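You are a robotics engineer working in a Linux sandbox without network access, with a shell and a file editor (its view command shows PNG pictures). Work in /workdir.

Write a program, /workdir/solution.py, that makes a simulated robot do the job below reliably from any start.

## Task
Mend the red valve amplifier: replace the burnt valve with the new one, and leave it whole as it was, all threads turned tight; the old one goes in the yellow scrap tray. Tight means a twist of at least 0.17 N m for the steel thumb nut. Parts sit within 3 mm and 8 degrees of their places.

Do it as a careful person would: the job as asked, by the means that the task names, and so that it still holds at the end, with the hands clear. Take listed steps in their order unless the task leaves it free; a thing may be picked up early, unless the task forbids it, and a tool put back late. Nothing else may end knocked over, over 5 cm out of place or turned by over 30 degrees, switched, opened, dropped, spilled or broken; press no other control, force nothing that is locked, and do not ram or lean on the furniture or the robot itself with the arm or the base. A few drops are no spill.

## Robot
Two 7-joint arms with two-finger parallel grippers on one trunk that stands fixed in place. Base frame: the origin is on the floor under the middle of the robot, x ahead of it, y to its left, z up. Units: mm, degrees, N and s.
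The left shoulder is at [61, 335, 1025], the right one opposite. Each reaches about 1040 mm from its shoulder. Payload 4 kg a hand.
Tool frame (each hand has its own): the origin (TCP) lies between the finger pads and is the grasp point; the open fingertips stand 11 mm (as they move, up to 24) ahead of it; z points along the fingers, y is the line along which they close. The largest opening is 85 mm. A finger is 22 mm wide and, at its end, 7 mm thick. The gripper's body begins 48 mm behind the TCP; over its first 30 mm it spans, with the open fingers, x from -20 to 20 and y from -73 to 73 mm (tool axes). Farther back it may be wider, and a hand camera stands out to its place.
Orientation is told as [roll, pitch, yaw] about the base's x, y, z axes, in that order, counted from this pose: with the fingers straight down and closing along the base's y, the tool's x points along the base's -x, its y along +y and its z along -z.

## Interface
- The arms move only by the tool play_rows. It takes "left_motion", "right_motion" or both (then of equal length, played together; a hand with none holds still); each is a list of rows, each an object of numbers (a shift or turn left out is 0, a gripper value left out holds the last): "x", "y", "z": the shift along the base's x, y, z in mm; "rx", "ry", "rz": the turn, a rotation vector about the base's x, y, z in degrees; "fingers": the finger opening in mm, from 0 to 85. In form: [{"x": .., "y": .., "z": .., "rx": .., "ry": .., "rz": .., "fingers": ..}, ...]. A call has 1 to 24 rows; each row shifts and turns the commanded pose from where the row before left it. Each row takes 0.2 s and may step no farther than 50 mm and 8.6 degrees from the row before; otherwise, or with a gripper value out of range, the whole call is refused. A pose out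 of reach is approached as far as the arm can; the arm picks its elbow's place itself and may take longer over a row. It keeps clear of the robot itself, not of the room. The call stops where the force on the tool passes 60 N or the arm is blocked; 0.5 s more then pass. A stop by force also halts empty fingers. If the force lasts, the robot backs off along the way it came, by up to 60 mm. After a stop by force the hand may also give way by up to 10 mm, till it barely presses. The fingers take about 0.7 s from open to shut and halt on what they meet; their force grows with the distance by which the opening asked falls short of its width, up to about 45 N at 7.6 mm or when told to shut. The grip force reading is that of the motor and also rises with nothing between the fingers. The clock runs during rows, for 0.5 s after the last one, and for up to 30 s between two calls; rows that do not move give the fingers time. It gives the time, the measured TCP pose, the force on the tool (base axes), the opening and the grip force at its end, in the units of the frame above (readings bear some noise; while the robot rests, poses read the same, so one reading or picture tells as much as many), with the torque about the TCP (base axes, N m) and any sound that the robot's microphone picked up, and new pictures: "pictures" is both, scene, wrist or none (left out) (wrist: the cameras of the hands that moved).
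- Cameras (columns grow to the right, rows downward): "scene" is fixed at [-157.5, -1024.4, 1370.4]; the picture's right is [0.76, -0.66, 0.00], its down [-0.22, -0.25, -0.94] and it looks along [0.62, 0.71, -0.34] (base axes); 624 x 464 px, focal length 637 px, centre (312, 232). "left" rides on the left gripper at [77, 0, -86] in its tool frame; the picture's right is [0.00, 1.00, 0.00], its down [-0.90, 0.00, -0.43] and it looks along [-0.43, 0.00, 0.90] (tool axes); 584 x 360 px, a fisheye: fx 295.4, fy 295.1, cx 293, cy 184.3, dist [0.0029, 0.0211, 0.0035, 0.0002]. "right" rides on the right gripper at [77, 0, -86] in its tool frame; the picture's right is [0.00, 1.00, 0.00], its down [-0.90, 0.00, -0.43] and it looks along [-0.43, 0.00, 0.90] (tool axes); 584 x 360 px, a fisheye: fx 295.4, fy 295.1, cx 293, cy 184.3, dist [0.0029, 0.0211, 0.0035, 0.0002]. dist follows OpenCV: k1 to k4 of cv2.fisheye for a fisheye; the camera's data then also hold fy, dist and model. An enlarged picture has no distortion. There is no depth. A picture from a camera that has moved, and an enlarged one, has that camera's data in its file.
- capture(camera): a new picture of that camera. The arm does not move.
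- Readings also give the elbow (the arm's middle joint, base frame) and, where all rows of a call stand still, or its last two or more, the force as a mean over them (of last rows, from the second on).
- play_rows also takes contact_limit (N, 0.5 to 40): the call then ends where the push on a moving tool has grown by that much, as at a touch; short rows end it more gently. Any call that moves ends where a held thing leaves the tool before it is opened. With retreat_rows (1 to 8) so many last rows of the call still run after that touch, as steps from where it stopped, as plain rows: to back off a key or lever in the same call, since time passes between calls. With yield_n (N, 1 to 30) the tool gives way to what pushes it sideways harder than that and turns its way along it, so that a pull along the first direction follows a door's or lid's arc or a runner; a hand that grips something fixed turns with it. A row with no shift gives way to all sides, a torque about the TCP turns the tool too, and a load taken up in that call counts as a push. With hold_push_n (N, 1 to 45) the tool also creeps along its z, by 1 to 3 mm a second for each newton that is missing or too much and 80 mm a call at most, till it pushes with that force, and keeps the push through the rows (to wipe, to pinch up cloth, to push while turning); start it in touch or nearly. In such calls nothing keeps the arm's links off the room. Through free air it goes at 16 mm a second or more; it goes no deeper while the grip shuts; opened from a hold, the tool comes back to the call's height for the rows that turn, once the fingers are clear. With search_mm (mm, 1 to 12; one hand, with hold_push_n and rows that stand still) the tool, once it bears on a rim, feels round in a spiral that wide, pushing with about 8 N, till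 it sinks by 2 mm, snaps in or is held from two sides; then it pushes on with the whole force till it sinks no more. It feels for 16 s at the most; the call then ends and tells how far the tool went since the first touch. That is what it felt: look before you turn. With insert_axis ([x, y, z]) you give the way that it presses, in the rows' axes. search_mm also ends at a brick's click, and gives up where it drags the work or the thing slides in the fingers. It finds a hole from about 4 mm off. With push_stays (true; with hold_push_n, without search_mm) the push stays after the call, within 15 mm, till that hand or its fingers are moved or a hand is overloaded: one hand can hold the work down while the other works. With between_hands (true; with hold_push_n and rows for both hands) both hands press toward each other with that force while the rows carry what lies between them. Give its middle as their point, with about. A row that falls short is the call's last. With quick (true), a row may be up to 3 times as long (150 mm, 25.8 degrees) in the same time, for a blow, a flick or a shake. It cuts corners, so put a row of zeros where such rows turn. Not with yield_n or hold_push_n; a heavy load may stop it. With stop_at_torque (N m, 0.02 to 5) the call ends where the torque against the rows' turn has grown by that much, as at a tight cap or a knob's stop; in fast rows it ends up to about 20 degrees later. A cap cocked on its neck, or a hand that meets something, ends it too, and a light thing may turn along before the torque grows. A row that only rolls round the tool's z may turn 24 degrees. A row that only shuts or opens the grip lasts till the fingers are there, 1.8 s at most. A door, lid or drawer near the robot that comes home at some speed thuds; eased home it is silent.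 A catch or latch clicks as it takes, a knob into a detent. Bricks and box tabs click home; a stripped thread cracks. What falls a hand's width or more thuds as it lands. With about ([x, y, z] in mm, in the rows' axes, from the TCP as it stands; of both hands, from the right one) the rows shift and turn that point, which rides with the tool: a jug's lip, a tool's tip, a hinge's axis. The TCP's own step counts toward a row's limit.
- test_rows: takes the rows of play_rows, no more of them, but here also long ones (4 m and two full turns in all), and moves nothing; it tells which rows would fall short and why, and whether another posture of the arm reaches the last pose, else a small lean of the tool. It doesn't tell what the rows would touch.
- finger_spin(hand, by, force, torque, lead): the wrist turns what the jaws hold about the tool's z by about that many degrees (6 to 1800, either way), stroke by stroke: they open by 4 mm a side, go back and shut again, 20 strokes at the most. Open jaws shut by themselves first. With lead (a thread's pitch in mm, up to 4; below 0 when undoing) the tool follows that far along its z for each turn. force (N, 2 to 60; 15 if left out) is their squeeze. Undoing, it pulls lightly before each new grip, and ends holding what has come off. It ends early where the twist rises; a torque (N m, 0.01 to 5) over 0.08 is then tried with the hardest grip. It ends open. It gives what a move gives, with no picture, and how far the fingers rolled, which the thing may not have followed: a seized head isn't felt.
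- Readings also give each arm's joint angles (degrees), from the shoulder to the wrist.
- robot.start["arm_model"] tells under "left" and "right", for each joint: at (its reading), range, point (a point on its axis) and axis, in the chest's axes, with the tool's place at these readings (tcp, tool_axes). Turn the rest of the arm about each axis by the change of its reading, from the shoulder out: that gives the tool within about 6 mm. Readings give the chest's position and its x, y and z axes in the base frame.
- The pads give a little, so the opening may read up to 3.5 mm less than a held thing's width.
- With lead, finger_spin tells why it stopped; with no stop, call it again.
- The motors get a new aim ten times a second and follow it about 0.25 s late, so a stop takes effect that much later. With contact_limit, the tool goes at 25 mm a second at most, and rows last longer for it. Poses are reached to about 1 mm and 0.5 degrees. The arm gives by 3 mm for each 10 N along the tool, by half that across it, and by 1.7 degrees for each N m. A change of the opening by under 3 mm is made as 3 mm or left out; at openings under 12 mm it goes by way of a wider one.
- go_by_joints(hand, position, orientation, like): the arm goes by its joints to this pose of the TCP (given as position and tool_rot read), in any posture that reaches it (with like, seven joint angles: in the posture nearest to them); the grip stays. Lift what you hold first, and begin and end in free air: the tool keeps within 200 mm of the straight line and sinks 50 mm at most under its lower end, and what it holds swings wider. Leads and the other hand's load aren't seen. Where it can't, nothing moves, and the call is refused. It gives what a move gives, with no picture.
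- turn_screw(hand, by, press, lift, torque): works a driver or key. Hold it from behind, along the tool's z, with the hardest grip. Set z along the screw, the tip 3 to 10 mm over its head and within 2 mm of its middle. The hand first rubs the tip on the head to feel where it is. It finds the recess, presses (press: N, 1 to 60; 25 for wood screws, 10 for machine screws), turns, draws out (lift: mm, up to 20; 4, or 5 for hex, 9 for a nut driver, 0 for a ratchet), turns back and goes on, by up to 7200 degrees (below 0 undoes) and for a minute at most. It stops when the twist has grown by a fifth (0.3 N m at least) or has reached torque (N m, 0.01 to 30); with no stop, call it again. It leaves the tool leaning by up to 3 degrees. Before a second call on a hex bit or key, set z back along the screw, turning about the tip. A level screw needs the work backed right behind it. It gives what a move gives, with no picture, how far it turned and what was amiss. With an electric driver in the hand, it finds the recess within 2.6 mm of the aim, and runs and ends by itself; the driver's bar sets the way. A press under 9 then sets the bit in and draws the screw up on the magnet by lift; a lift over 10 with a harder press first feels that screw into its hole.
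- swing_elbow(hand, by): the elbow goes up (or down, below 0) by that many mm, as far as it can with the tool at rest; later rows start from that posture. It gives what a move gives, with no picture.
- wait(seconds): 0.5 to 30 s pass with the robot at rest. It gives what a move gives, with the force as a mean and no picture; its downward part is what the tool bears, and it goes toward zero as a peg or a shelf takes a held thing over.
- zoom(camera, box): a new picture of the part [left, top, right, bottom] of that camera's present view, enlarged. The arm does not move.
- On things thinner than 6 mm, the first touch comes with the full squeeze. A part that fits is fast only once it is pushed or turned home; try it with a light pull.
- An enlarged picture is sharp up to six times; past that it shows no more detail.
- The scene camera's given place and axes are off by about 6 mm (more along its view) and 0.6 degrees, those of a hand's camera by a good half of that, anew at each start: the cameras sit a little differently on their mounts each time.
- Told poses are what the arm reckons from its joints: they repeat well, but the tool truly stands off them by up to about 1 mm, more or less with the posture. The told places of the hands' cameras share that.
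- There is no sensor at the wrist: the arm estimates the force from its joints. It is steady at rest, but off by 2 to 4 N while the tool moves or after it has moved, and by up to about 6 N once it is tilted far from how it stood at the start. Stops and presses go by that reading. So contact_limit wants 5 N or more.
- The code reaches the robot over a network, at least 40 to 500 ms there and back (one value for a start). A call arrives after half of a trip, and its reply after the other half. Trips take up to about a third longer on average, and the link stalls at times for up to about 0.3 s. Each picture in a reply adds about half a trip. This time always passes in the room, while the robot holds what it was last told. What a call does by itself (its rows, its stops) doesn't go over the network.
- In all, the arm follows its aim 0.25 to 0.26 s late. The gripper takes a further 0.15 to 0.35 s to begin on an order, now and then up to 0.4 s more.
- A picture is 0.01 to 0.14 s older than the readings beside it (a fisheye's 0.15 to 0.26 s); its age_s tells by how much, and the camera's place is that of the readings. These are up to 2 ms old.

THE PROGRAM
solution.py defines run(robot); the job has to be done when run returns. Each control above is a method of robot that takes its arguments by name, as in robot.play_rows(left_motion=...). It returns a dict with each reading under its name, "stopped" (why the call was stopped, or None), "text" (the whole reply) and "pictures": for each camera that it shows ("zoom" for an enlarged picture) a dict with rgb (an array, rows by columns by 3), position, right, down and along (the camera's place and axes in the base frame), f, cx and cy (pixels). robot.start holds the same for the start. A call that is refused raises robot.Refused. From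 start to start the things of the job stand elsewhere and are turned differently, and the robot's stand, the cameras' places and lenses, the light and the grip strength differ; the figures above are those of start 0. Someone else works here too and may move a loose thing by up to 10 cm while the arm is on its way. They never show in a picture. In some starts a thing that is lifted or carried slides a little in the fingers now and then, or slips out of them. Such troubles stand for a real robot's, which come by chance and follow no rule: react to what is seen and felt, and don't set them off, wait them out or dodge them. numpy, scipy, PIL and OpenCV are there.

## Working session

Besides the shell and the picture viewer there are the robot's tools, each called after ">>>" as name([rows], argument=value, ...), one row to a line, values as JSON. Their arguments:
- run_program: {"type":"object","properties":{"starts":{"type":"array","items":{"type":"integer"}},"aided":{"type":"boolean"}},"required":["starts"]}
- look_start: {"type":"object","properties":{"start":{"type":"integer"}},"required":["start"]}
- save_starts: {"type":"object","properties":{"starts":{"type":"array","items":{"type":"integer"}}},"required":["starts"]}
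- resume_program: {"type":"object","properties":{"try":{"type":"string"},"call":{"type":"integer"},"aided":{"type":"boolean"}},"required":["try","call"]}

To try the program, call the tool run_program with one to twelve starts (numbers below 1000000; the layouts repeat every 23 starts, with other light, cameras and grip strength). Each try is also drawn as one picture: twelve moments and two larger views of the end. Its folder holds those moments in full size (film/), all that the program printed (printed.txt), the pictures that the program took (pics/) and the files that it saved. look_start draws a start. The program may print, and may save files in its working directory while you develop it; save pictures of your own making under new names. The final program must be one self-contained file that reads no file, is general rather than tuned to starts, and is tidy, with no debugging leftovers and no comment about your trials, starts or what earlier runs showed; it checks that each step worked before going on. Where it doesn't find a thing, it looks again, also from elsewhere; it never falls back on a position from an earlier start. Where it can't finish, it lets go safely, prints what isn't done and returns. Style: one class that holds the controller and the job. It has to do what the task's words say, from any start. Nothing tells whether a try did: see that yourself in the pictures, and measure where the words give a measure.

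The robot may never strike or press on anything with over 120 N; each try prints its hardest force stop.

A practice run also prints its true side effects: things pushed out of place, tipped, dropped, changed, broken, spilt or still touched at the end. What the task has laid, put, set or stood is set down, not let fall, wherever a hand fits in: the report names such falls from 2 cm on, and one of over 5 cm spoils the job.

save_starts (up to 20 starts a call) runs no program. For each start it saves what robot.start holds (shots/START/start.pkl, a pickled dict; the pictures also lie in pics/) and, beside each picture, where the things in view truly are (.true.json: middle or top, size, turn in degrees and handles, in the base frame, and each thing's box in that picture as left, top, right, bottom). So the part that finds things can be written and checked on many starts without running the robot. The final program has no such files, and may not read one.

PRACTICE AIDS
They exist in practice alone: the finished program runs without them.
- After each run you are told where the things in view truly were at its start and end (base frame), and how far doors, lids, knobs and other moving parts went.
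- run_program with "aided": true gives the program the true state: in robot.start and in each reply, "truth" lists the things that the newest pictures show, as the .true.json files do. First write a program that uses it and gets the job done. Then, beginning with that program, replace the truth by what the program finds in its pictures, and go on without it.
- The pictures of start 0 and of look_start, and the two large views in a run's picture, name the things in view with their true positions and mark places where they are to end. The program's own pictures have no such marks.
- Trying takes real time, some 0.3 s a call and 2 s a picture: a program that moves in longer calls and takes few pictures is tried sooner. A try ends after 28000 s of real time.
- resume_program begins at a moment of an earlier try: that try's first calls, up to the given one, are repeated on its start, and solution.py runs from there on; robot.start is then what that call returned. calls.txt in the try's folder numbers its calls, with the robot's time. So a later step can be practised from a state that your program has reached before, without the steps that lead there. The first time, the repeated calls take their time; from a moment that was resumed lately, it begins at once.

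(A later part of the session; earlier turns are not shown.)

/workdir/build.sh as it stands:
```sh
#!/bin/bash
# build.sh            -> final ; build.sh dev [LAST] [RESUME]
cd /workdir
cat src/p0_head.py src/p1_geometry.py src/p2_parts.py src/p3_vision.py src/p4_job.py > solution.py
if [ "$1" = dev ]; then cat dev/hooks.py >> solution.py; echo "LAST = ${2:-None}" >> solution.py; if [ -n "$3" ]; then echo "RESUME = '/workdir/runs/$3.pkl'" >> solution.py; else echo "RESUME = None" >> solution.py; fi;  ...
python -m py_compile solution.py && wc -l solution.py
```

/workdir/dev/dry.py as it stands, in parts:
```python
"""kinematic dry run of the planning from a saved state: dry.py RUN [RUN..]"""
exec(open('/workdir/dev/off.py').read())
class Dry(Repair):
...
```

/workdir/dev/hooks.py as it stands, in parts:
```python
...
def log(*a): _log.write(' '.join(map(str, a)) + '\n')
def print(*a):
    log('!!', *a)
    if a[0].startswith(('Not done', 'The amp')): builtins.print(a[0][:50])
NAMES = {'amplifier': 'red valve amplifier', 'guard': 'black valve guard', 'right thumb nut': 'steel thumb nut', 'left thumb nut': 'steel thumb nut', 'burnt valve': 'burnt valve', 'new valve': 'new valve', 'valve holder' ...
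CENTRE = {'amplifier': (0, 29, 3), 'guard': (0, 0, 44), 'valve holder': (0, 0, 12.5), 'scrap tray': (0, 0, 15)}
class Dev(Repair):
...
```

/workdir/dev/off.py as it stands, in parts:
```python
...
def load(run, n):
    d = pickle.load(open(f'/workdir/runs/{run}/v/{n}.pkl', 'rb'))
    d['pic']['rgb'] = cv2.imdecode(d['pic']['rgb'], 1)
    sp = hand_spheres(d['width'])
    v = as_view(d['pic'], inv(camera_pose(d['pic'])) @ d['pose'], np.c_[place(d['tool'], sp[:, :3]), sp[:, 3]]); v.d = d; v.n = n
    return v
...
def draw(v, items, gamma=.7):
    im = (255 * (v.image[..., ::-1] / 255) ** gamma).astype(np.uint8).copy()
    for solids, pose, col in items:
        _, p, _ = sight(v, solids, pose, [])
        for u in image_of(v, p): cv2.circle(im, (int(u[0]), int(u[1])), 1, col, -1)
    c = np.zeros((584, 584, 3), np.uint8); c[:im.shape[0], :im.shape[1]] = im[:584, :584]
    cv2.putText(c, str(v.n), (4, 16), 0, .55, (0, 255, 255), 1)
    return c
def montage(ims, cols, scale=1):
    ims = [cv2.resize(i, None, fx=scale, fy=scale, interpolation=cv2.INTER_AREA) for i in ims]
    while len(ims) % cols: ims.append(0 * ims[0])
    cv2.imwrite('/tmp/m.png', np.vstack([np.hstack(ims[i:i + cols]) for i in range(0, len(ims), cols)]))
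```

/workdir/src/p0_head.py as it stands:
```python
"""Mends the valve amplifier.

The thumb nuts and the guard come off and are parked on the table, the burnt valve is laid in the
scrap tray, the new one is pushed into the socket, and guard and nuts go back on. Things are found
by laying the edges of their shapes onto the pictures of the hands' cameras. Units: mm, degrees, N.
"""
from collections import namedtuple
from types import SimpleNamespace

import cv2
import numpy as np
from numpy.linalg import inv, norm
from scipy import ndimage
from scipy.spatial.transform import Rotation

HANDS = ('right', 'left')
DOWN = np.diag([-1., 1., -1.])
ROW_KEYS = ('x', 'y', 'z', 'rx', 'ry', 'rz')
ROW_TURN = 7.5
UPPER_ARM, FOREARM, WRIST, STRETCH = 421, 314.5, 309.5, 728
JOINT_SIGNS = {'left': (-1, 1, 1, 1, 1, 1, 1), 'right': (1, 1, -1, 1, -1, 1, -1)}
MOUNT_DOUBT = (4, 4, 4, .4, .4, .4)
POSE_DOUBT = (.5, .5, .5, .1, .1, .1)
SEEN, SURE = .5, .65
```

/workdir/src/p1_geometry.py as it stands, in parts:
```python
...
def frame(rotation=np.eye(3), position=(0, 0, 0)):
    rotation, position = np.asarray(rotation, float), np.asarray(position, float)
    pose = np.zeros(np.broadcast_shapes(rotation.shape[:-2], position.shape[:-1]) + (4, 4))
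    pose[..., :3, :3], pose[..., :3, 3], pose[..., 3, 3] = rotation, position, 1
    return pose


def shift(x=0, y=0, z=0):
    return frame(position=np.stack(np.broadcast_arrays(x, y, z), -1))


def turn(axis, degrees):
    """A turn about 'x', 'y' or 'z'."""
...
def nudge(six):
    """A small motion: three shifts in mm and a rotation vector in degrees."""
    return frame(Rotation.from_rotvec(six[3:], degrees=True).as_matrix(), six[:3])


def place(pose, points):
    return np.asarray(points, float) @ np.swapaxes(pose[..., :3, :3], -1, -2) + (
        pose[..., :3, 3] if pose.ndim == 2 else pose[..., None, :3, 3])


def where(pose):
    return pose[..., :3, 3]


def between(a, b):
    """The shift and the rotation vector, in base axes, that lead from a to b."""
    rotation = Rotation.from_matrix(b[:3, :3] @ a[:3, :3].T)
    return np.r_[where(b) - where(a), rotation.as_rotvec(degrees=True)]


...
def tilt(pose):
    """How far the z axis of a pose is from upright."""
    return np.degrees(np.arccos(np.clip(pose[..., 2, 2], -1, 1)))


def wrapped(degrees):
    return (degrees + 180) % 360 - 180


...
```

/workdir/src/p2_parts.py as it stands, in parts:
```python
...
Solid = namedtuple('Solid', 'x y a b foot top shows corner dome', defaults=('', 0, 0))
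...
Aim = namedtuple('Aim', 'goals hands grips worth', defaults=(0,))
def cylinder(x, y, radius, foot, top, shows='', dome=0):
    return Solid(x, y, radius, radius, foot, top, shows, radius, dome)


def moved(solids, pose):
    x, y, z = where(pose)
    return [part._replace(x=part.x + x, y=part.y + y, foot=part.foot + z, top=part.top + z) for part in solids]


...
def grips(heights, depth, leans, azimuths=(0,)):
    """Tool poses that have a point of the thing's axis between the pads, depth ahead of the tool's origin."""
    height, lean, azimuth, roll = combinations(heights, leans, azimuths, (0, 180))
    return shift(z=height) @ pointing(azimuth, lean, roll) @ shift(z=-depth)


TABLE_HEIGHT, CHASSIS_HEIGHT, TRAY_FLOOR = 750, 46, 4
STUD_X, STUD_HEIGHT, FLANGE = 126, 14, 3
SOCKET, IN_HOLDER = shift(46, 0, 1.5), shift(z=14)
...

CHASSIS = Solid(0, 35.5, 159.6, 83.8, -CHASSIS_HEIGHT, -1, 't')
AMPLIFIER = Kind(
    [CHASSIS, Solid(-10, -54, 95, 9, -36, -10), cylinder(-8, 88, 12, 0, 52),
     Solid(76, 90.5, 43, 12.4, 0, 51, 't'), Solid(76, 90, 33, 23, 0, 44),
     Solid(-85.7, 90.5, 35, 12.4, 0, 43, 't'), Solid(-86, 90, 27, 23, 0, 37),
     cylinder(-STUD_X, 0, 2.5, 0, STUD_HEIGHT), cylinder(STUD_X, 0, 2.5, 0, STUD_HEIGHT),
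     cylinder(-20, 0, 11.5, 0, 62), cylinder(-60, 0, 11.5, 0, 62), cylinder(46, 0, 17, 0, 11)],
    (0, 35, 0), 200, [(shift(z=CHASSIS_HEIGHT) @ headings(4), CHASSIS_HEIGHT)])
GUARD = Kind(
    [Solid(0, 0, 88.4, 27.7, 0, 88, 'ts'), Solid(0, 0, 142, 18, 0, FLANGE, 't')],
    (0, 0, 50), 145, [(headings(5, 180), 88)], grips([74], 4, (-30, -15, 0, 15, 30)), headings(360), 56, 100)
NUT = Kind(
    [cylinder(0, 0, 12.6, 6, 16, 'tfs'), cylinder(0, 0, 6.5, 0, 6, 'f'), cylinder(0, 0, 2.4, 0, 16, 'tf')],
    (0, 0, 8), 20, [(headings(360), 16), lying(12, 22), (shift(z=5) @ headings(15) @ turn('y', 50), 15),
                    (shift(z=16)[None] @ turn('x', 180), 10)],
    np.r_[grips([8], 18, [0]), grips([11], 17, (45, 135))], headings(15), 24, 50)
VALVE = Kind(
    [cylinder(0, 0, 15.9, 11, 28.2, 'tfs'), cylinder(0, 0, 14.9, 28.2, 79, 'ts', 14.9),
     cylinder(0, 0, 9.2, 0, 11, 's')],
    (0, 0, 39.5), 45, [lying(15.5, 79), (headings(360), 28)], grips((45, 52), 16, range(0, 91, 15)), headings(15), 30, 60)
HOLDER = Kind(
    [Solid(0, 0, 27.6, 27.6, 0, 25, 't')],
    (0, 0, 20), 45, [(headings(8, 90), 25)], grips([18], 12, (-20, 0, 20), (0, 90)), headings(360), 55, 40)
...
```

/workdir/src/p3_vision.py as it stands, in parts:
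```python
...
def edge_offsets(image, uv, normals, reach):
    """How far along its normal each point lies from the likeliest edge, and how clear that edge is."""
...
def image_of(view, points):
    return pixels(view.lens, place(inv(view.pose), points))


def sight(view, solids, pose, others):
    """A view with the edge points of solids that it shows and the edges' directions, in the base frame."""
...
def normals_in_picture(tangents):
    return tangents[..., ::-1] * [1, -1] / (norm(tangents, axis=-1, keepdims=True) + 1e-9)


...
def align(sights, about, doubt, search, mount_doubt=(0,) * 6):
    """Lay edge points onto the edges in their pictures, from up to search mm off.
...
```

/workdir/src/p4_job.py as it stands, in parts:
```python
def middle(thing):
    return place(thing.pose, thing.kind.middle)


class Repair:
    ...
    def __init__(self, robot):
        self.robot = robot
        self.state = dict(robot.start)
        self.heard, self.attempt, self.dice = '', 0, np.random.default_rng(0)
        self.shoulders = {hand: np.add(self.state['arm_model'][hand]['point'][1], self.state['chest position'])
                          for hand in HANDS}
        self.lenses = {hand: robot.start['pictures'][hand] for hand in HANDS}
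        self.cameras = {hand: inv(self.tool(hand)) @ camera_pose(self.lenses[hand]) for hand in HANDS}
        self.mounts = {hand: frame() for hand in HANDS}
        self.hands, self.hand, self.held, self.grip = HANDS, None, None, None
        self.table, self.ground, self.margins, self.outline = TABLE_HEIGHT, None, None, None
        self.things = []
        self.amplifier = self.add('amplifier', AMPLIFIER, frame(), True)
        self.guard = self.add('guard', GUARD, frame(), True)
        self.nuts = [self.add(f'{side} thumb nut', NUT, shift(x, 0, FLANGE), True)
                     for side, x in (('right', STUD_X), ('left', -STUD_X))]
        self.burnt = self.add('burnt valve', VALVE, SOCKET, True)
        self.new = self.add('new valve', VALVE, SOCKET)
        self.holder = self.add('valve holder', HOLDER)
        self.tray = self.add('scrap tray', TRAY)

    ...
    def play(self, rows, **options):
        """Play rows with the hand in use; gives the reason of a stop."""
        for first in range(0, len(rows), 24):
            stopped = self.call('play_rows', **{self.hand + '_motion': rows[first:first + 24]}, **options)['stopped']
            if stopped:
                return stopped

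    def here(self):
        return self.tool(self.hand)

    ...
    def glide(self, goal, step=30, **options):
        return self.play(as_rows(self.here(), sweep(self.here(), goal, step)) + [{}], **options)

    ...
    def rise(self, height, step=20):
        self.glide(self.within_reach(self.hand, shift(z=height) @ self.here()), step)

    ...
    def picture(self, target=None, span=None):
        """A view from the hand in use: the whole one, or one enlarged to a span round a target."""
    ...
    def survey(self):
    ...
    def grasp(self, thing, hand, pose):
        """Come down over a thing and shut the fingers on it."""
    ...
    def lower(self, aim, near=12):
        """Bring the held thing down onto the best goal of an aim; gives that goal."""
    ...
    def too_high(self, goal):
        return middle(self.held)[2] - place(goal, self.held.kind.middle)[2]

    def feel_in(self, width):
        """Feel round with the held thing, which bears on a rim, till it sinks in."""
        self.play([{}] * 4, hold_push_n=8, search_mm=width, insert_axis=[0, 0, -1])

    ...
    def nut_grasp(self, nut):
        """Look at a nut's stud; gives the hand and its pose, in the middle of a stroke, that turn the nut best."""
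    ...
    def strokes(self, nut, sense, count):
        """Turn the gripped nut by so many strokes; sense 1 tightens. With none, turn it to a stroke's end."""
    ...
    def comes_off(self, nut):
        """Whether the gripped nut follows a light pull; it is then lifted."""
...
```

View /tmp/m.png

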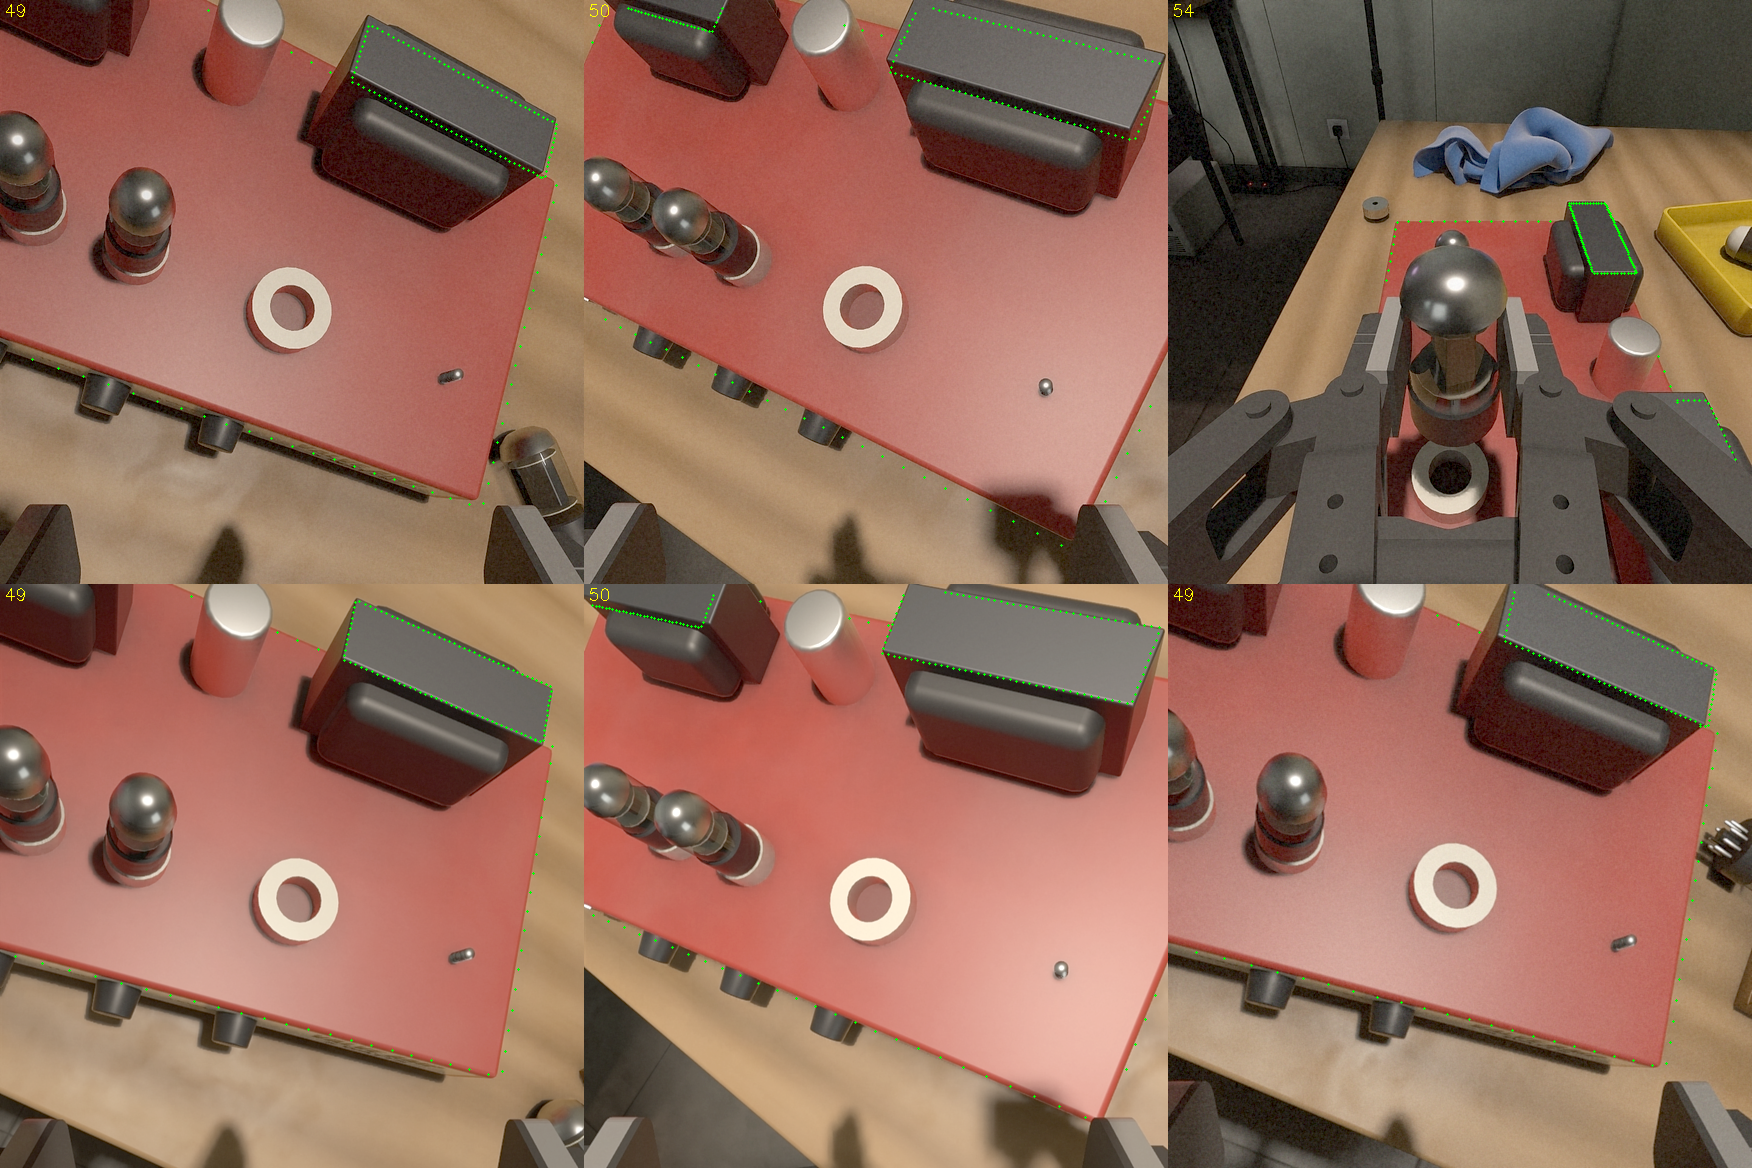

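```bash
cd /workdir && cat > dev/fit.py <<'E'
"""refit model dimensions from saved aided views"""
exec(open('/workdir/dev/off.py').read())
import re
NAMES = {'amplifier': 'red valve amplifier', 'guard': 'black valve guard', 'right thumb nut': 'steel thumb nut', 'left thumb nut': 'steel thumb nut', 'burnt valve': 'burnt valve', 'new valve': 'new valve', 'valve holder': 'wooden valve holder', 'scrap tray': 'yellow scrap tray'}
CENTRE = {'amplifier': (0, 29, 3), 'guard': (0, 0, 44), 'valve holder': (0, 0, 12.5), 'scrap tray': (0, 0, 15)}
KINDS = {'amplifier': 'AMPLIFIER', 'guard': 'GUARD', 'right thumb nut': 'NUT', 'left thumb nut': 'NUT', 'burnt valve': 'VALVE', 'new valve': 'VALVE', 'valve holder': 'HOLDER', 'scrap tray': 'TRAY'}
def true_amp(T, pose):
    loc = {'red valve amplifier': [(0, 29)], 'small valve': [(-20, 0), (-60, 0)], 'black valve guard': [(0, 0)], 'steel thumb nut': [(126, 0), (-126, 0)], 'burnt valve': [(46, 0)], 'new valve': [(46, 0)]}
    A, B = [], []
    for t in T:
        for l in loc.get(t['name'], []):
            if 'centre' in t and norm(place(pose, [*l, 0])[:2] - t['centre'][:2]) < 8 and t['centre'][2] < 842: A.append(l); B.append(t['centre'][:2])
    am = [t for t in T if t['name'] == 'red valve amplifier']
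    if len(A) < 3 or not am: return None
    A, B = np.array(A, float), np.array(B); a, b = A - A.mean(0), B - B.mean(0)
    yaw = np.degrees(np.arctan2((a[:, 0] * b[:, 1] - a[:, 1] * b[:, 0]).sum(), (a * b).sum()))
    yaw = am[0]['yaw'] + np.clip(wrapped(yaw - am[0]['yaw']), -.4, .4)
    R = turn('z', yaw); return shift(*(B.mean(0) - R[:2, :2] @ A.mean(0)), 796) @ R
def pairs(runs):
    for run in runs:
        text = open(f'/workdir/runs/{run}/log.txt').read()
        text = text[text.index('== remove_nut'):] if '== remove_nut' in text else ''
        jobs = [(m[1], int(n), 'far') for m in re.finditer(r'spot ([a-z ]+) r25 \w+ views \[([\d, ]+)\] True', text) for n in m[2].split(',')]
        jobs += [(m[1], int(m[2]), 'hover') for m in re.finditer(r'check ([a-z ]+) view (\d+)', text)]
        jobs += [(m[1], int(m[2]), 'hand') for m in re.finditer(r'inspect ([a-z ]+) view (\d+)', text)]
        for name, n, how in jobs:
            v = load(run, n); T = v.d['truth'] or []; pose = v.d['things'][name][0]
            if pose is None: continue
            if name == 'amplifier':
                pose = true_amp(T, pose)
                if pose is None: continue
                items = [('AMPLIFIER', frame())] + [(KINDS[k], s) for k, s in (('guard', frame()), ('right thumb nut', shift(126, 0, 3)), ('left thumb nut', shift(-126, 0, 3)), ('burnt valve', SOCKET), ('new valve', SOCKET)) if v.d['things'][k][1]]
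                sd = [1.5, 1.5, 1.5, .3, .3, .4]
            else:
                cen = CENTRE.get(name, globals()[KINDS[name]].middle); c = place(pose, cen)
                ts = [t for t in T if t['name'] == NAMES[name] and 'centre' in t and norm(c - t['centre']) < 6 and abs(t['tilt'] - tilt(pose)) < 2.1]
                if not ts: continue
                pose = shift(*(ts[0]['centre'] - c)) @ pose; items = [(KINDS[name], frame())]
                sd = [1.2, 1.2, 1.2, .8, .8, 1.5]
            others = [SimpleNamespace(pose=p, kind=globals()[KINDS[k]]) for k, (p, s) in v.d['things'].items() if k != name and k != 'cloth' and p is not None and not (name == 'amplifier' and s)]
            yield SimpleNamespace(run=run, v=v, name=name, how=how, pose0=pose, pose=pose, items=items, sd=np.array(sd), others=others)
PAR = ('x', 'y', 'a', 'b', 'foot', 'top')
def step(P, M, free, apply=True):
    keys = free; H = np.eye(len(keys)) / 2 ** 2; g = np.zeros(len(keys)); stats = {}
    for p in P:
        solids = []; owner = []
        for K, seat in p.items:
            solids += moved(M[K], seat); owner += [(K, i) for i in range(len(M[K]))]
        v = p.v
        for _ in range(1 if hasattr(p, 'done') else 2):
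            s = sight(v, solids, p.pose, p.others)
            if len(s[1]) < 25: break
            c = shift(*s[1].mean(0)); mo, _, sup = align([s], c, p.sd * [2, 2, 1, 1, 1, 1], 1.5 if hasattr(p, 'done') else 5); p.pose = mo @ p.pose; p.done = 1
        if len(s[1]) < 25 or sup[0] < .4: continue
        p.sup = sup[0]
        rows = []
        eye = place(inv(p.pose), where(v.pose)); c = shift(*s[1].mean(0))
        for k, part in enumerate(solids):
            if not part.shows: continue
            only = [q if i == k else q._replace(shows='') for i, q in enumerate(solids)]
            try: _, pts, dirs = sight(v, only, p.pose, p.others)
            except ValueError: continue
            if len(pts) < 3: continue
            uv = image_of(v, pts); nm = normals_in_picture(image_of(v, pts + dirs) - uv); sc = v.lens['f'] / norm(where(c) - where(v.pose))
            off, clear = edge_offsets(v.image, uv, nm, max(sc * 1.5, 1.5)); off = off / sc
            d = lambda dp: ((image_of(v, pts + .01 * dp) - uv) * nm).sum(1) / .01 / sc
            J = [d((place(c @ nudge(.01 * u) @ inv(c), pts) - pts) / .01) for u in np.eye(6)]
            L = place(inv(p.pose), pts); R = p.pose[:3, :3]
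            u, w, h = (L[:, 0] - part.x) / part.a, (L[:, 1] - part.y) / part.b, ((L[:, 2] - part.foot) / (part.top - part.dome - part.foot)).clip(0, 1)
            rnd = part.corner == part.a
            D = {'x': d(R[:, 0][None]), 'y': d(R[:, 1][None]), 'a': d(np.outer(u, R[:, 0]) + rnd * np.outer(w, R[:, 1])), 'b': d(np.outer(w, R[:, 1])), 'foot': d(np.outer(1 - h, R[:, 2])), 'top': d(np.outer(h, R[:, 2]))}
            S = np.array([D[q] if (K, i) == owner[k] else 0 * off for K, i, q in keys])
            wt = clear / (1 + (off / .6) ** 2) ** 2 / .4 ** 2 * .15
            rows.append(np.c_[np.array(J).T, S.T, off, wt])
            stats.setdefault((*owner[k], p.how), []).append((len(off), (clear * (abs(off) < .7)).sum()))
        rows = np.concatenate(rows); A, off, wt = rows[:, :-2], rows[:, -2], rows[:, -1]
        N = A.T * wt @ A; b = A.T * wt @ off
        dev = between(c, p.pose @ inv(p.pose0) @ c); p.dev = dev
        N[:6, :6] += np.diag(1 / p.sd ** 2); b[:6] -= dev / p.sd ** 2
        X = N[6:, :6] @ inv(N[:6, :6]); H += N[6:, 6:] - X @ N[:6, 6:]; g += b[6:] - X @ b[:6]
    dx = np.linalg.solve(H, g); sd = np.sqrt(np.diag(inv(H)))
    if apply:
        for (K, i, q), e in zip(keys, dx):
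            s = M[K][i]; val = round(getattr(s, q) + e, 2)
            M[K][i] = s._replace(a=val, b=val, corner=val, dome=val if s.dome else 0) if q == 'a' and s.corner == s.a else s._replace(**{q: val})
    return dx, sd, stats
def report(P, M, free, dx, sd, stats):
    for K, i in dict.fromkeys(k[:2] for k in free):
        print(K, i, ' '.join(f"{q}={getattr(M[K][i], q):.1f}({e:+.1f}±{s:.1f})" for (k, j, q), e, s in zip(free, dx, sd) if (k, j) == (K, i)), {h: round(np.sum(x, 0)[1] / np.sum(x, 0)[0], 2) for (k, j, h), x in stats.items() if (k, j) == (K, i)})
    G = {}
    for p in P:
        if hasattr(p, 'dev'): G.setdefault((KINDS[p.name], p.how), []).append([*(p.pose[:3, :3].T @ p.dev[:3]), p.sup])
    for k, x in G.items(): print(k, len(x), 'bias', np.mean(x, 0), 'sd', np.std(x, 0)[:3])
E
cat > /tmp/t.py <<'E'
exec(open('/workdir/dev/fit.py').read())
t=time.time()
P=list(pairs([f'022_start{k}' for k in (1,4,6,7,9,10,12,14,16,17,21)]))
import random; random.seed(0)
amp=[p for p in P if p.name=='amplifier']; P=[p for p in P if p.name!='amplifier']+random.sample(amp,150)
print(len(P), time.time()-t)
M={K:list(globals()[K].solids) for K in ('AMPLIFIER','GUARD','NUT','VALVE','HOLDER','TRAY')}
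M['AMPLIFIER'][-1]=cylinder(46,0,17,0,11,'t'); M['AMPLIFIER'].append(cylinder(46,0,9.6,0,11,'t'))
free=[('AMPLIFIER',i,q) for i in (0,3,5) for q in ('x','y','a','b','top')]+[('AMPLIFIER',i,q) for i in (11,12) for q in ('a','top')]
free+=[('GUARD',i,q) for i in (0,1) for q in ('x','y','a','b','top')]+[('NUT',0,q) for q in ('a','foot','top')]+[('NUT',1,'a'),('NUT',1,'foot'),('NUT',2,'a')]
free+=[('VALVE',0,q) for q in ('a','foot','top')]+[('VALVE',1,'a'),('VALVE',1,'top'),('VALVE',2,'a'),('HOLDER',0,'a'),('HOLDER',0,'b'),('HOLDER',0,'top')]
for it in range(4):
    r=step(P,M,free)
    if it in (0,3): report(P,M,free,*r); print(time.time()-t)
E
timeout 570 python /tmp/t.py
```

```text
(no output)
```

```bash
cd /workdir && free -m; (python -u /tmp/t.py > /tmp/t.out 2>&1; echo rc $? >> /tmp/t.out) & sleep 100; cat /tmp/t.out; free -m
```

```text
               total        used        free      shared  buff/cache   available
Mem:            3984         267        3815          13          50        3716
Swap:              0           0           0
               total        used        free      shared  buff/cache   available
Mem:            3984        3314         770          13          47         670
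Swap:              0           0           0
Still running in the background as job /tmp/bash_jobs.1000/57d47314e49c (pid 4880).
```

```bash
cd /workdir && pkill -f /tmp/t.py; python - <<'E'
s=open('dev/fit.py').read()
s=s.replace("yield SimpleNamespace(run=run, v=v,","yield SimpleNamespace(run=run, n=n,").replace("        v = p.v\n","        v = load(p.run, p.n)\n")
open('dev/fit.py','w').write(s)
E
timeout 570 python -u /tmp/t.py
```

```text
525 8.57055401802063
AMPLIFIER 0 x=-0.0(-0.0±0.1) y=35.6(+0.1±0.1) a=159.2(-0.4±0.1) b=83.8(+0.0±0.1) top=-1.4(-0.4±0.1) {'far': np.float64(0.78), 'hover': np.float64(0.68)}
AMPLIFIER 3 x=75.5(-0.5±0.1) y=90.3(-0.2±0.1) a=43.1(+0.1±0.1) b=12.4(+0.0±0.0) top=51.0(-0.0±0.1) {'far': np.float64(0.82), 'hover': np.float64(0.85)}
AMPLIFIER 5 x=-85.4(+0.3±0.1) y=90.3(-0.2±0.1) a=35.1(+0.1±0.1) b=12.4(+0.0±0.0) top=43.0(-0.0±0.1) {'far': np.float64(0.84), 'hover': np.float64(0.87)}
AMPLIFIER 11 a=17.0(-0.0±0.0) top=11.3(+0.3±0.1) {'far': np.float64(0.83), 'hover': np.float64(0.8)}
AMPLIFIER 12 a=9.5(-0.1±0.0) top=11.4(+0.4±0.2) {'hover': np.float64(0.73), 'far': np.float64(1.0)}
GUARD 0 x=-0.1(-0.1±0.1) y=0.0(+0.0±0.0) a=88.0(-0.4±0.1) b=27.6(-0.1±0.0) top=87.4(-0.6±0.1) {'far': np.float64(0.77), 'hover': np.float64(0.7), 'hand': np.float64(0.76)}
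GUARD 1 x=-0.1(-0.1±0.1) y=0.1(+0.1±0.1) a=141.8(-0.2±0.1) b=18.1(+0.1±0.0) top=2.4(-0.7±0.2) {'far': np.float64(0.78), 'hover': np.float64(0.72), 'hand': np.float64(0.87)}
NUT 0 a=12.5(-0.1±0.0) foot=6.0(+0.0±0.1) top=15.8(-0.2±0.1) {'far': np.float64(0.79), 'hover': np.float64(0.74), 'hand': np.float64(0.86)}
NUT 1 a=6.5(+0.0±2.0) foot=0.0(+0.0±2.0) {}
NUT 2 a=2.7(+0.3±0.0) {'far': np.float64(0.88), 'hover': np.float64(0.88), 'hand': np.float64(0.83)}
VALVE 0 a=15.8(-0.1±0.0) foot=11.4(+0.4±0.1) top=28.4(+0.2±0.1) {'far': np.float64(0.72), 'hover': np.float64(0.71), 'hand': np.float64(0.83)}
VALVE 1 a=14.9(-0.0±0.0) top=79.4(+0.4±0.1) {'far': np.float64(0.86), 'hover': np.float64(0.83), 'hand': np.float64(0.8)}
VALVE 2 a=9.0(-0.2±0.0) {'far': np.float64(0.7), 'hover': np.float64(0.73), 'hand': np.float64(0.78)}
HOLDER 0 a=27.6(-0.0±0.1) b=27.5(-0.1±0.1) top=24.0(-1.0±0.6) {'hover': np.float64(0.91), 'hand': np.float64(0.86)}
('TRAY', 'far') 44 bias [0.89 0.35 0.8  0.79] sd [1.4  1.09 0.46]
('VALVE', 'far') 60 bias [0.37 0.2  0.5  0.83] sd [0.38 1.13 1.11]
('GUARD', 'far') 54 bias [-0.3  -0.07 -0.74  0.79] sd [1.41 1.15 0.51]
('NUT', 'far') 46 bias [-0.16  0.23 -0.29  0.91] sd [0.9  1.05 0.09]
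('TRAY', 'hover') 11 bias [-0.51 -0.56  0.87  0.77] sd [1.4  1.14 0.89]
('HOLDER', 'hover') 6 bias [ 0.13  0.75 -0.61  0.91] sd [0.64 0.76 0.88]
('VALVE', 'hover') 13 bias [ 0.66 -0.12  0.87  0.83] sd [0.84 0.6  1.1 ]
('GUARD', 'hover') 16 bias [ 0.71  0.02 -0.5   0.81] sd [0.96 0.73 0.58]
('NUT', 'hover') 22 bias [ 0.15  0.22 -0.38  0.82] sd [1.07 0.65 0.25]
('NUT', 'hand') 46 bias [-0.32  0.18 -0.43  0.86] sd [1.42 0.67 0.2 ]
('GUARD', 'hand') 24 bias [ 0.58  0.28 -0.51  0.77] sd [1.35 0.67 0.46]
('VALVE', 'hand') 26 bias [0.64 0.   0.42 0.83] sd [1.42 0.77 0.94]
('HOLDER', 'hand') 6 bias [ 0.39  0.75 -1.25  0.86] sd [0.88 0.8  0.84]
('AMPLIFIER', 'far') 100 bias [-0.23 -0.65 -0.84  0.83] sd [1.01 1.19 0.81]
('AMPLIFIER', 'hover') 50 bias [-0.21 -0.07 -0.45  0.77] sd [1.39 1.02 1.02]
59.36640000343323
AMPLIFIER 0 x=0.1(+0.0±0.0) y=35.6(-0.0±0.1) a=159.0(-0.0±0.1) b=84.1(+0.1±0.1) top=-1.9(-0.1±0.1) {'far': np.float64(0.83), 'hover': np.float64(0.73)}
AMPLIFIER 3 x=75.0(-0.1±0.1) y=90.3(+0.0±0.1) a=43.4(+0.0±0.0) b=12.5(+0.0±0.0) top=50.8(-0.0±0.1) {'far': np.float64(0.92), 'hover': np.float64(0.9)}
AMPLIFIER 5 x=-85.0(+0.1±0.1) y=90.3(+0.1±0.1) a=35.3(+0.1±0.0) b=12.5(+0.0±0.0) top=42.9(-0.1±0.1) {'far': np.float64(0.9), 'hover': np.float64(0.89)}
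AMPLIFIER 11 a=17.0(-0.0±0.0) top=11.6(+0.0±0.1) {'far': np.float64(0.83), 'hover': np.float64(0.79)}
AMPLIFIER 12 a=9.5(-0.0±0.0) top=11.6(+0.0±0.2) {'hover': np.float64(0.75), 'far': np.float64(1.0)}
GUARD 0 x=-0.2(-0.0±0.1) y=0.1(+0.0±0.0) a=87.5(-0.1±0.0) b=27.6(-0.0±0.0) top=86.5(-0.1±0.1) {'far': np.float64(0.88), 'hover': np.float64(0.86), 'hand': np.float64(0.86)}
GUARD 1 x=-0.2(+0.0±0.1) y=0.1(-0.0±0.1) a=141.8(+0.0±0.1) b=18.2(+0.0±0.0) top=1.0(-0.2±0.2) {'far': np.float64(0.85), 'hover': np.float64(0.75), 'hand': np.float64(0.87)}
NUT 0 a=12.5(-0.0±0.0) foot=6.0(-0.0±0.1) top=15.8(-0.0±0.1) {'far': np.float64(0.79), 'hover': np.float64(0.71), 'hand': np.float64(0.94)}
NUT 1 a=6.5(+0.0±2.0) foot=0.0(+0.0±2.0) {}
NUT 2 a=2.8(-0.0±0.0) {'far': np.float64(0.87), 'hover': np.float64(0.88), 'hand': np.float64(0.89)}
VALVE 0 a=15.8(-0.0±0.0) foot=11.6(+0.0±0.1) top=28.6(+0.0±0.1) {'far': np.float64(0.74), 'hover': np.float64(0.71), 'hand': np.float64(0.82)}
VALVE 1 a=14.9(+0.0±0.0) top=79.8(+0.1±0.1) {'far': np.float64(0.87), 'hover': np.float64(0.85), 'hand': np.float64(0.86)}
VALVE 2 a=8.9(-0.0±0.0) {'far': np.float64(0.75), 'hover': np.float64(0.64), 'hand': np.float64(0.79)}
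HOLDER 0 a=27.6(+0.0±0.1) b=27.5(+0.0±0.1) top=23.9(+0.0±0.6) {'hover': np.float64(0.91), 'hand': np.float64(0.88)}
('TRAY', 'far') 44 bias [0.95 0.33 0.97 0.79] sd [1.4  1.11 0.54]
('VALVE', 'far') 60 bias [0.43 0.21 0.03 0.84] sd [0.69 1.18 1.2 ]
('GUARD', 'far') 54 bias [-0.19  0.08 -0.65  0.89] sd [1.12 1.28 0.81]
('NUT', 'far') 46 bias [-0.16  0.23 -0.26  0.91] sd [0.92 1.09 0.23]
('TRAY', 'hover') 11 bias [-0.59 -0.51  0.93  0.77] sd [1.46 1.15 0.96]
('HOLDER', 'hover') 6 bias [0.17 0.72 0.55 0.91] sd [0.63 0.75 0.96]
('VALVE', 'hover') 13 bias [ 0.51 -0.15  0.58  0.85] sd [1.12 0.61 1.14]
('GUARD', 'hover') 16 bias [ 0.43 -0.16 -0.07  0.91] sd [1.03 0.73 1.13]
('NUT', 'hover') 22 bias [ 0.18  0.21 -0.53  0.83] sd [1.01 0.67 0.52]
('NUT', 'hand') 46 bias [-0.17  0.19 -0.8   0.92] sd [1.27 0.68 0.65]
('GUARD', 'hand') 25 bias [ 0.12  0.03 -0.25  0.86] sd [1.13 0.71 0.83]
('VALVE', 'hand') 26 bias [0.61 0.04 0.29 0.86] sd [1.38 0.76 1.28]
('HOLDER', 'hand') 6 bias [ 0.28  0.86 -0.56  0.88] sd [0.71 0.65 1.1 ]
('AMPLIFIER', 'far') 100 bias [-0.23 -0.69 -0.31  0.86] sd [0.83 1.24 0.81]
('AMPLIFIER', 'hover') 50 bias [-0.17 -0.02 -0.27  0.8 ] sd [1.29 1.05 1.25]
181.24351620674133
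```

```bash
cd /workdir && python - <<'E'
p='src/p2_parts.py'; s=open(p).read()
s=s.replace("Solid(0, 35.5, 159.6, 83.8, -CHASSIS_HEIGHT, -1, 't')","Solid(0, 35.6, 159, 84.1, -CHASSIS_HEIGHT, -2, 't')")
s=s.replace("Solid(76, 90.5, 43, 12.4, 0, 51, 't'), Solid(76, 90, 33, 23, 0, 44)","Solid(75, 90.3, 43.4, 12.5, 0, 50.8, 't'), Solid(75, 90, 33, 23, 0, 44)")
s=s.replace("Solid(-85.7, 90.5, 35, 12.4, 0, 43, 't'), Solid(-86, 90, 27, 23, 0, 37)","Solid(-85, 90.3, 35.3, 12.5, 0, 42.9, 't'), Solid(-85, 90, 27, 23, 0, 37)")
s=s.replace("cylinder(-60, 0, 11.5, 0, 62), cylinder(46, 0, 17, 0, 11)],","cylinder(-60, 0, 11.5, 0, 62),\n     cylinder(46, 0, 17, 0, 11.6, 't'), cylinder(46, 0, 9.5, 0, 11.6, 't')],")
s=s.replace("[Solid(0, 0, 88.4, 27.7, 0, 88, 'ts'), Solid(0, 0, 142, 18, 0, FLANGE, 't')]","[Solid(0, 0, 87.5, 27.6, 0, 86.5, 'ts'), Solid(0, 0, 141.8, 18.2, 0, 1.2, 't')]")
s=s.replace("[cylinder(0, 0, 12.6, 6, 16, 'tfs'), cylinder(0, 0, 6.5, 0, 6, 'f'), cylinder(0, 0, 2.4, 0, 16, 'tf')]","[cylinder(0, 0, 12.5, 6, 15.8, 'tfs'), cylinder(0, 0, 6.5, 0, 6, 'f'), cylinder(0, 0, 2.8, 0, 15.8, 'tf')]")
s=s.replace("""[cylinder(0, 0, 15.9, 11, 28.2, 'tfs'), cylinder(0, 0, 14.9, 28.2, 79, 'ts', 14.9),
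     cylinder(0, 0, 9.2, 0, 11, 's')]""","""[cylinder(0, 0, 15.8, 11.6, 28.6, 'tfs'), cylinder(0, 0, 14.9, 28.6, 79.8, 'ts', 14.9),
     cylinder(0, 0, 8.9, 0, 11.6, 's')]""")
s=s.replace("Solid(0, 0, 27.6, 27.6, 0, 25, 't')","Solid(0, 0, 27.6, 27.6, 0, 24, 't')")
open(p,'w').write(s)
E
cat > /tmp/t.py <<'E'
exec(open('/workdir/dev/off.py').read())
ims=[]
for run,n in (('022_start9',74),('022_start9',75),('022_start4',86),('022_start4',87),('022_start1',59),('022_start1',75),('022_start14',55),('022_start6',59)):
    v=load(run,n); T=v.d['things']
    h=v.d['held']; K=NUT if 'nut' in h else VALVE
    ims.append(draw(v,[(K.solids,T[h][0],(0,255,0))],.6))
montage(ims,4,.75)
E
python /tmp/t.py
```

```text
(no output)
```

View /tmp/m.png

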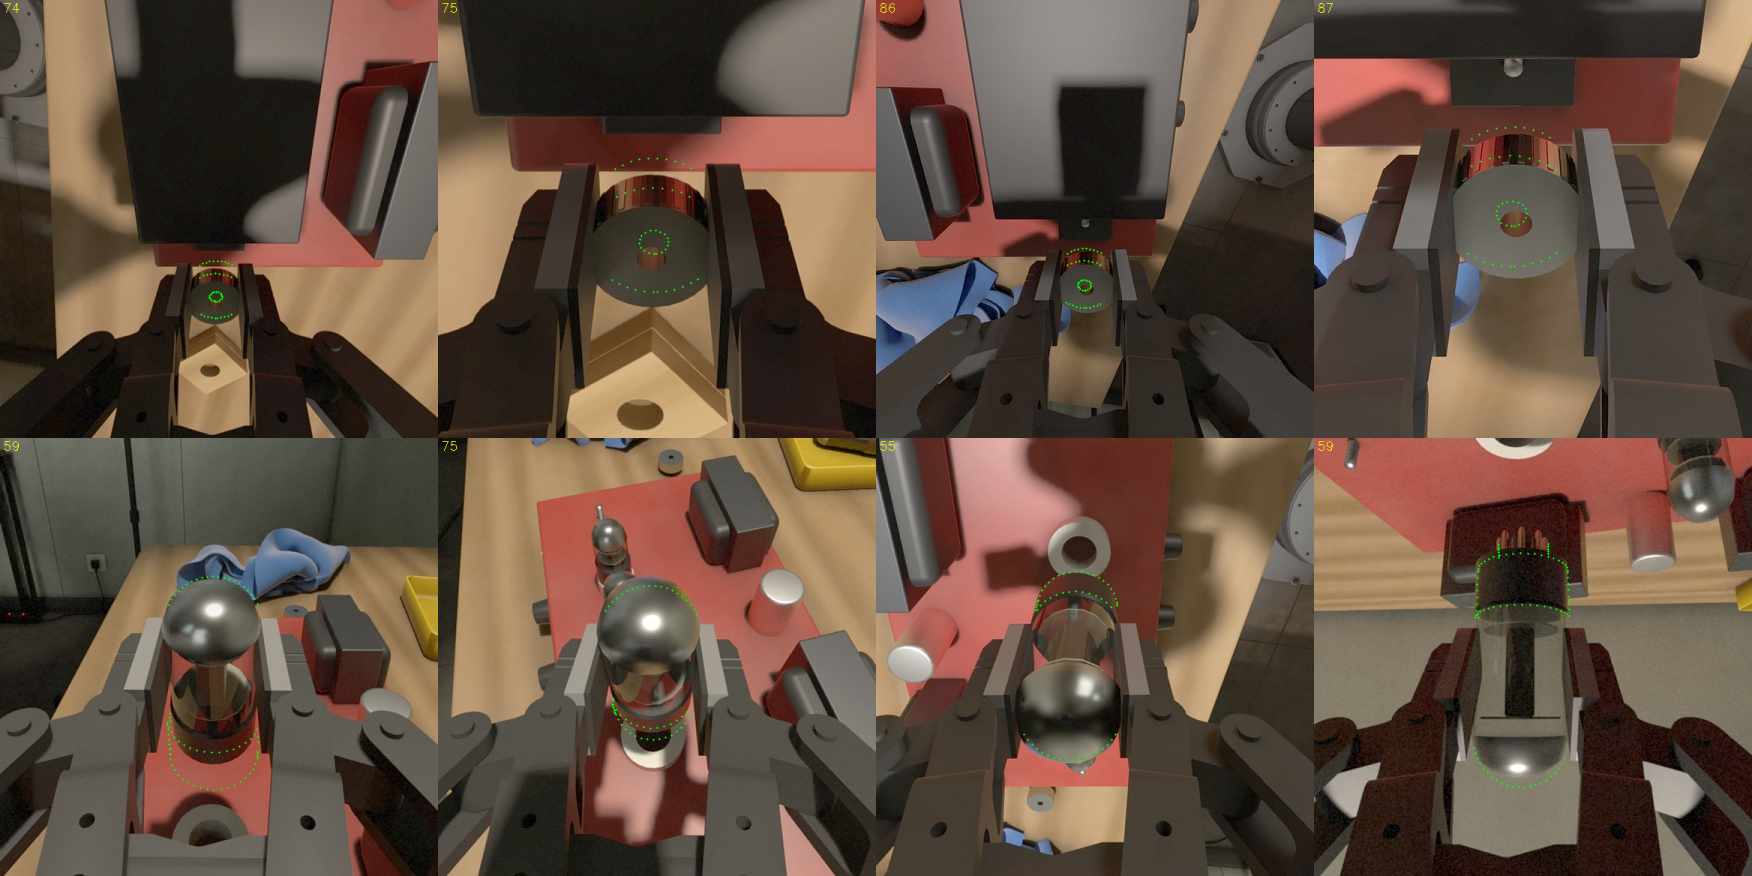

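```bash
cd /workdir && for k in 1 4 6 7 9 10 12 14 16 17 21; do echo -n "$k: "; sed -n '/== fit_guard/,$p' runs/022_start$k/log.txt | grep -E "lowered|felt" | sed -E 's/lowered (right|left) thumb//; s/ \[[^]]*\] joints.*//; s/ F .*dt/ dt/; s/ +/ /g' | tr '\n' ';'; echo; done; echo; sed -n '/== remove_nut .*right/,/lift/p' runs/022_start12/log.txt | cut -c1-200; grep -n "play_rows" runs/022_start12/calls.txt | sed -n 40,44p
```

```text
1:  lowered guard 14.6; felt [ -0.7 -2.4 -14.2 0. 0. -0.7] dt 4; nut -1.9; nut -2.1;
4:  lowered guard -0.6; nut 5.5; felt [ 1.9 -0.7 -6.2 -0.1 0.3 -0. ] dt 3; nut 2.8;
6:  lowered guard 4.5; nut -0.8; nut -1.7;
7:  lowered guard -1.4; nut -1.0; nut -0.9;
9:  lowered guard 0.5; nut 5.7; felt [ 1.8 -1.9 -6.3 0.4 -0.1 0.3] dt 6; nut 5.2; felt [ 1.9 0.1 -6. 0.2 0.5 -0.4] dt 4;
10:  lowered guard -2.1; nut -2.0; nut 4.2; felt [-0.9 -0.5 -6. -0.1 0.5 -0.4] dt 3;
12:  lowered guard -3.8; nut 3.7; felt [-2.9 0. -6.2 -0.3 -0.1 -0.1] dt 7; nut 0.4;
14:  lowered guard -1.2; nut 4.5; felt [-0.5 6.6 -5.9 -0.1 -0.3 -0.1] dt 18; nut 4.2; felt [ 0.2 -2. -6.1 0.5 0.4 -0.1] dt 5; nut -1.0;
16:  lowered guard -0.2; lowered guard -0.3; lowered guard -0.5; lowered guard 5.2; felt [ 1.2 2. -1. 0.9 0.4 0.1] dt 17; nut 6.4; felt [ 2.3 5.3 -0.1 0.1 -0. 0. ] dt 17; nut -0.7; nut 5.1; felt [ 1.5 -2.7 -6.4 0.7 -0.4 0.3] dt 6;
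17:  lowered guard -0.3; nut 4.6; felt [ 0.8 -1.8 -6.3 0.4 -0.7 -0.1] dt 4; nut -1.2;
21:  lowered guard 13.7; felt [ -0.2 2.2 -14. 0.4 0.3 -0.1] dt 5; nut -0.5; nut -1.4;

== remove_nut ['right thumb nut'] t 155.2 cpu 9 wall 236
  spot amplifier r25 right views [26, 27] True [0.87] at [656.   -5.2 797.5] err [ 3.   1.8 -1.5] yaw -85.9/-86.0 tilt 0.0/0 cpu 0.2
  check amplifier view 28 [0.73] at [656.   -5.2 797.5] err [ 3.   1.8 -1.5] yaw -85.9/-86.0 tilt 0.0/0
  lift right thumb nut right strokes 48 width 24.5 force 37.2 joints [ -4.  64. -59.  64.  52.  76.  80.] t 410.9
102:102 197.1 s play_rows
103:103 198.6 s play_rows
104:104 199.7 s play_rows
105:105 211.3 s play_rows
106:106 212.8 s play_rows
```

```bash
cd /workdir && cat > dev/extra.py <<'E'
def run(robot):
    j = Dev(robot); j.t0 = time.time()
    try:
        j.survey()
        nut = j.nuts[0]
        hand, pose = j.nut_grasp(nut)
        j.grasp(nut, hand, pose)
        h = j.hand
        def show(tag):
            log(tag, where(j.here()), 'rot', j.state[h + '_tool_rot'], 'F', j.state[h + '_contact_force'], 'w', j.state[h + '_width'], 't', j.state['time_s'])
        def tr():
            j.picture(where(j.here() @ shift(z=18)), 40)
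            T = [t for t in j.state['truth'] if 'nut' in t['name']]
            t = min(T, key=lambda t: norm(middle(nut) - t['centre'])); log('   truth', t['centre'], t['yaw'], t['tilt'])
        log('aim', where(pose)); show('gripped'); tr()
        j.strokes(nut, -1, 0); show('half')
        for k in range(10):
            j.strokes(nut, -1, 3); show(f'strokes {nut.strokes}')
        for k in range(20):
            j.strokes(nut, -1, 1)
            off = j.comes_off(nut); show(f'strokes {nut.strokes} {off}')
            if off: break
        aim = Aim((pose @ inv(NUT.grips[0]))[None], [hand], NUT.grips[:1])
        def lateral():
            j.play([{'z': .7}])
            home = j.here()
            for s in 1, -1:
                st = j.glide(home @ shift(y=3.5 * s), 1, contact_limit=7); show(f' lateral {s} {bool(st)} {between(home, j.here())[:3]}')
            j.glide(home)
        def pull(tag):
            height = j.here()[2, 3]; j.play([{'z': 4.}, {}, {}]); show(f' pull {tag} {j.here()[2, 3] - height:.1f}'); j.play([{'z': -4.}])
        goal = j.lower(Aim(shift(y=2.5) @ aim.goals, [hand], aim.grips), near=14); tr()
        lateral(); j.rise(50)
        for k in range(3):
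            goal = j.lower(aim, near=14)
            if j.too_high(goal) > 3: j.feel_in(3.5)
            tr()
            if j.too_high(goal) < 2: break
            j.rise(50)
        lateral()
        j.feel_in(3.5); tr()
        j.play([{'rz': 17.}] * 2); pull('back')
        for k in range(4):
            j.play([{'rz': -17., 'z': -.25}]); pull(f'{17 * k + 17}'); tr()
        j.held = None
        for k in range(3):
            j.strokes(nut, 1, 1); pull(f'stroke {k + 2}'); tr()
    except Exception: log('!! CRASH', traceback.format_exc()); builtins.print('CRASH')
E
./build.sh dev
```

```text
1387 solution.py
```

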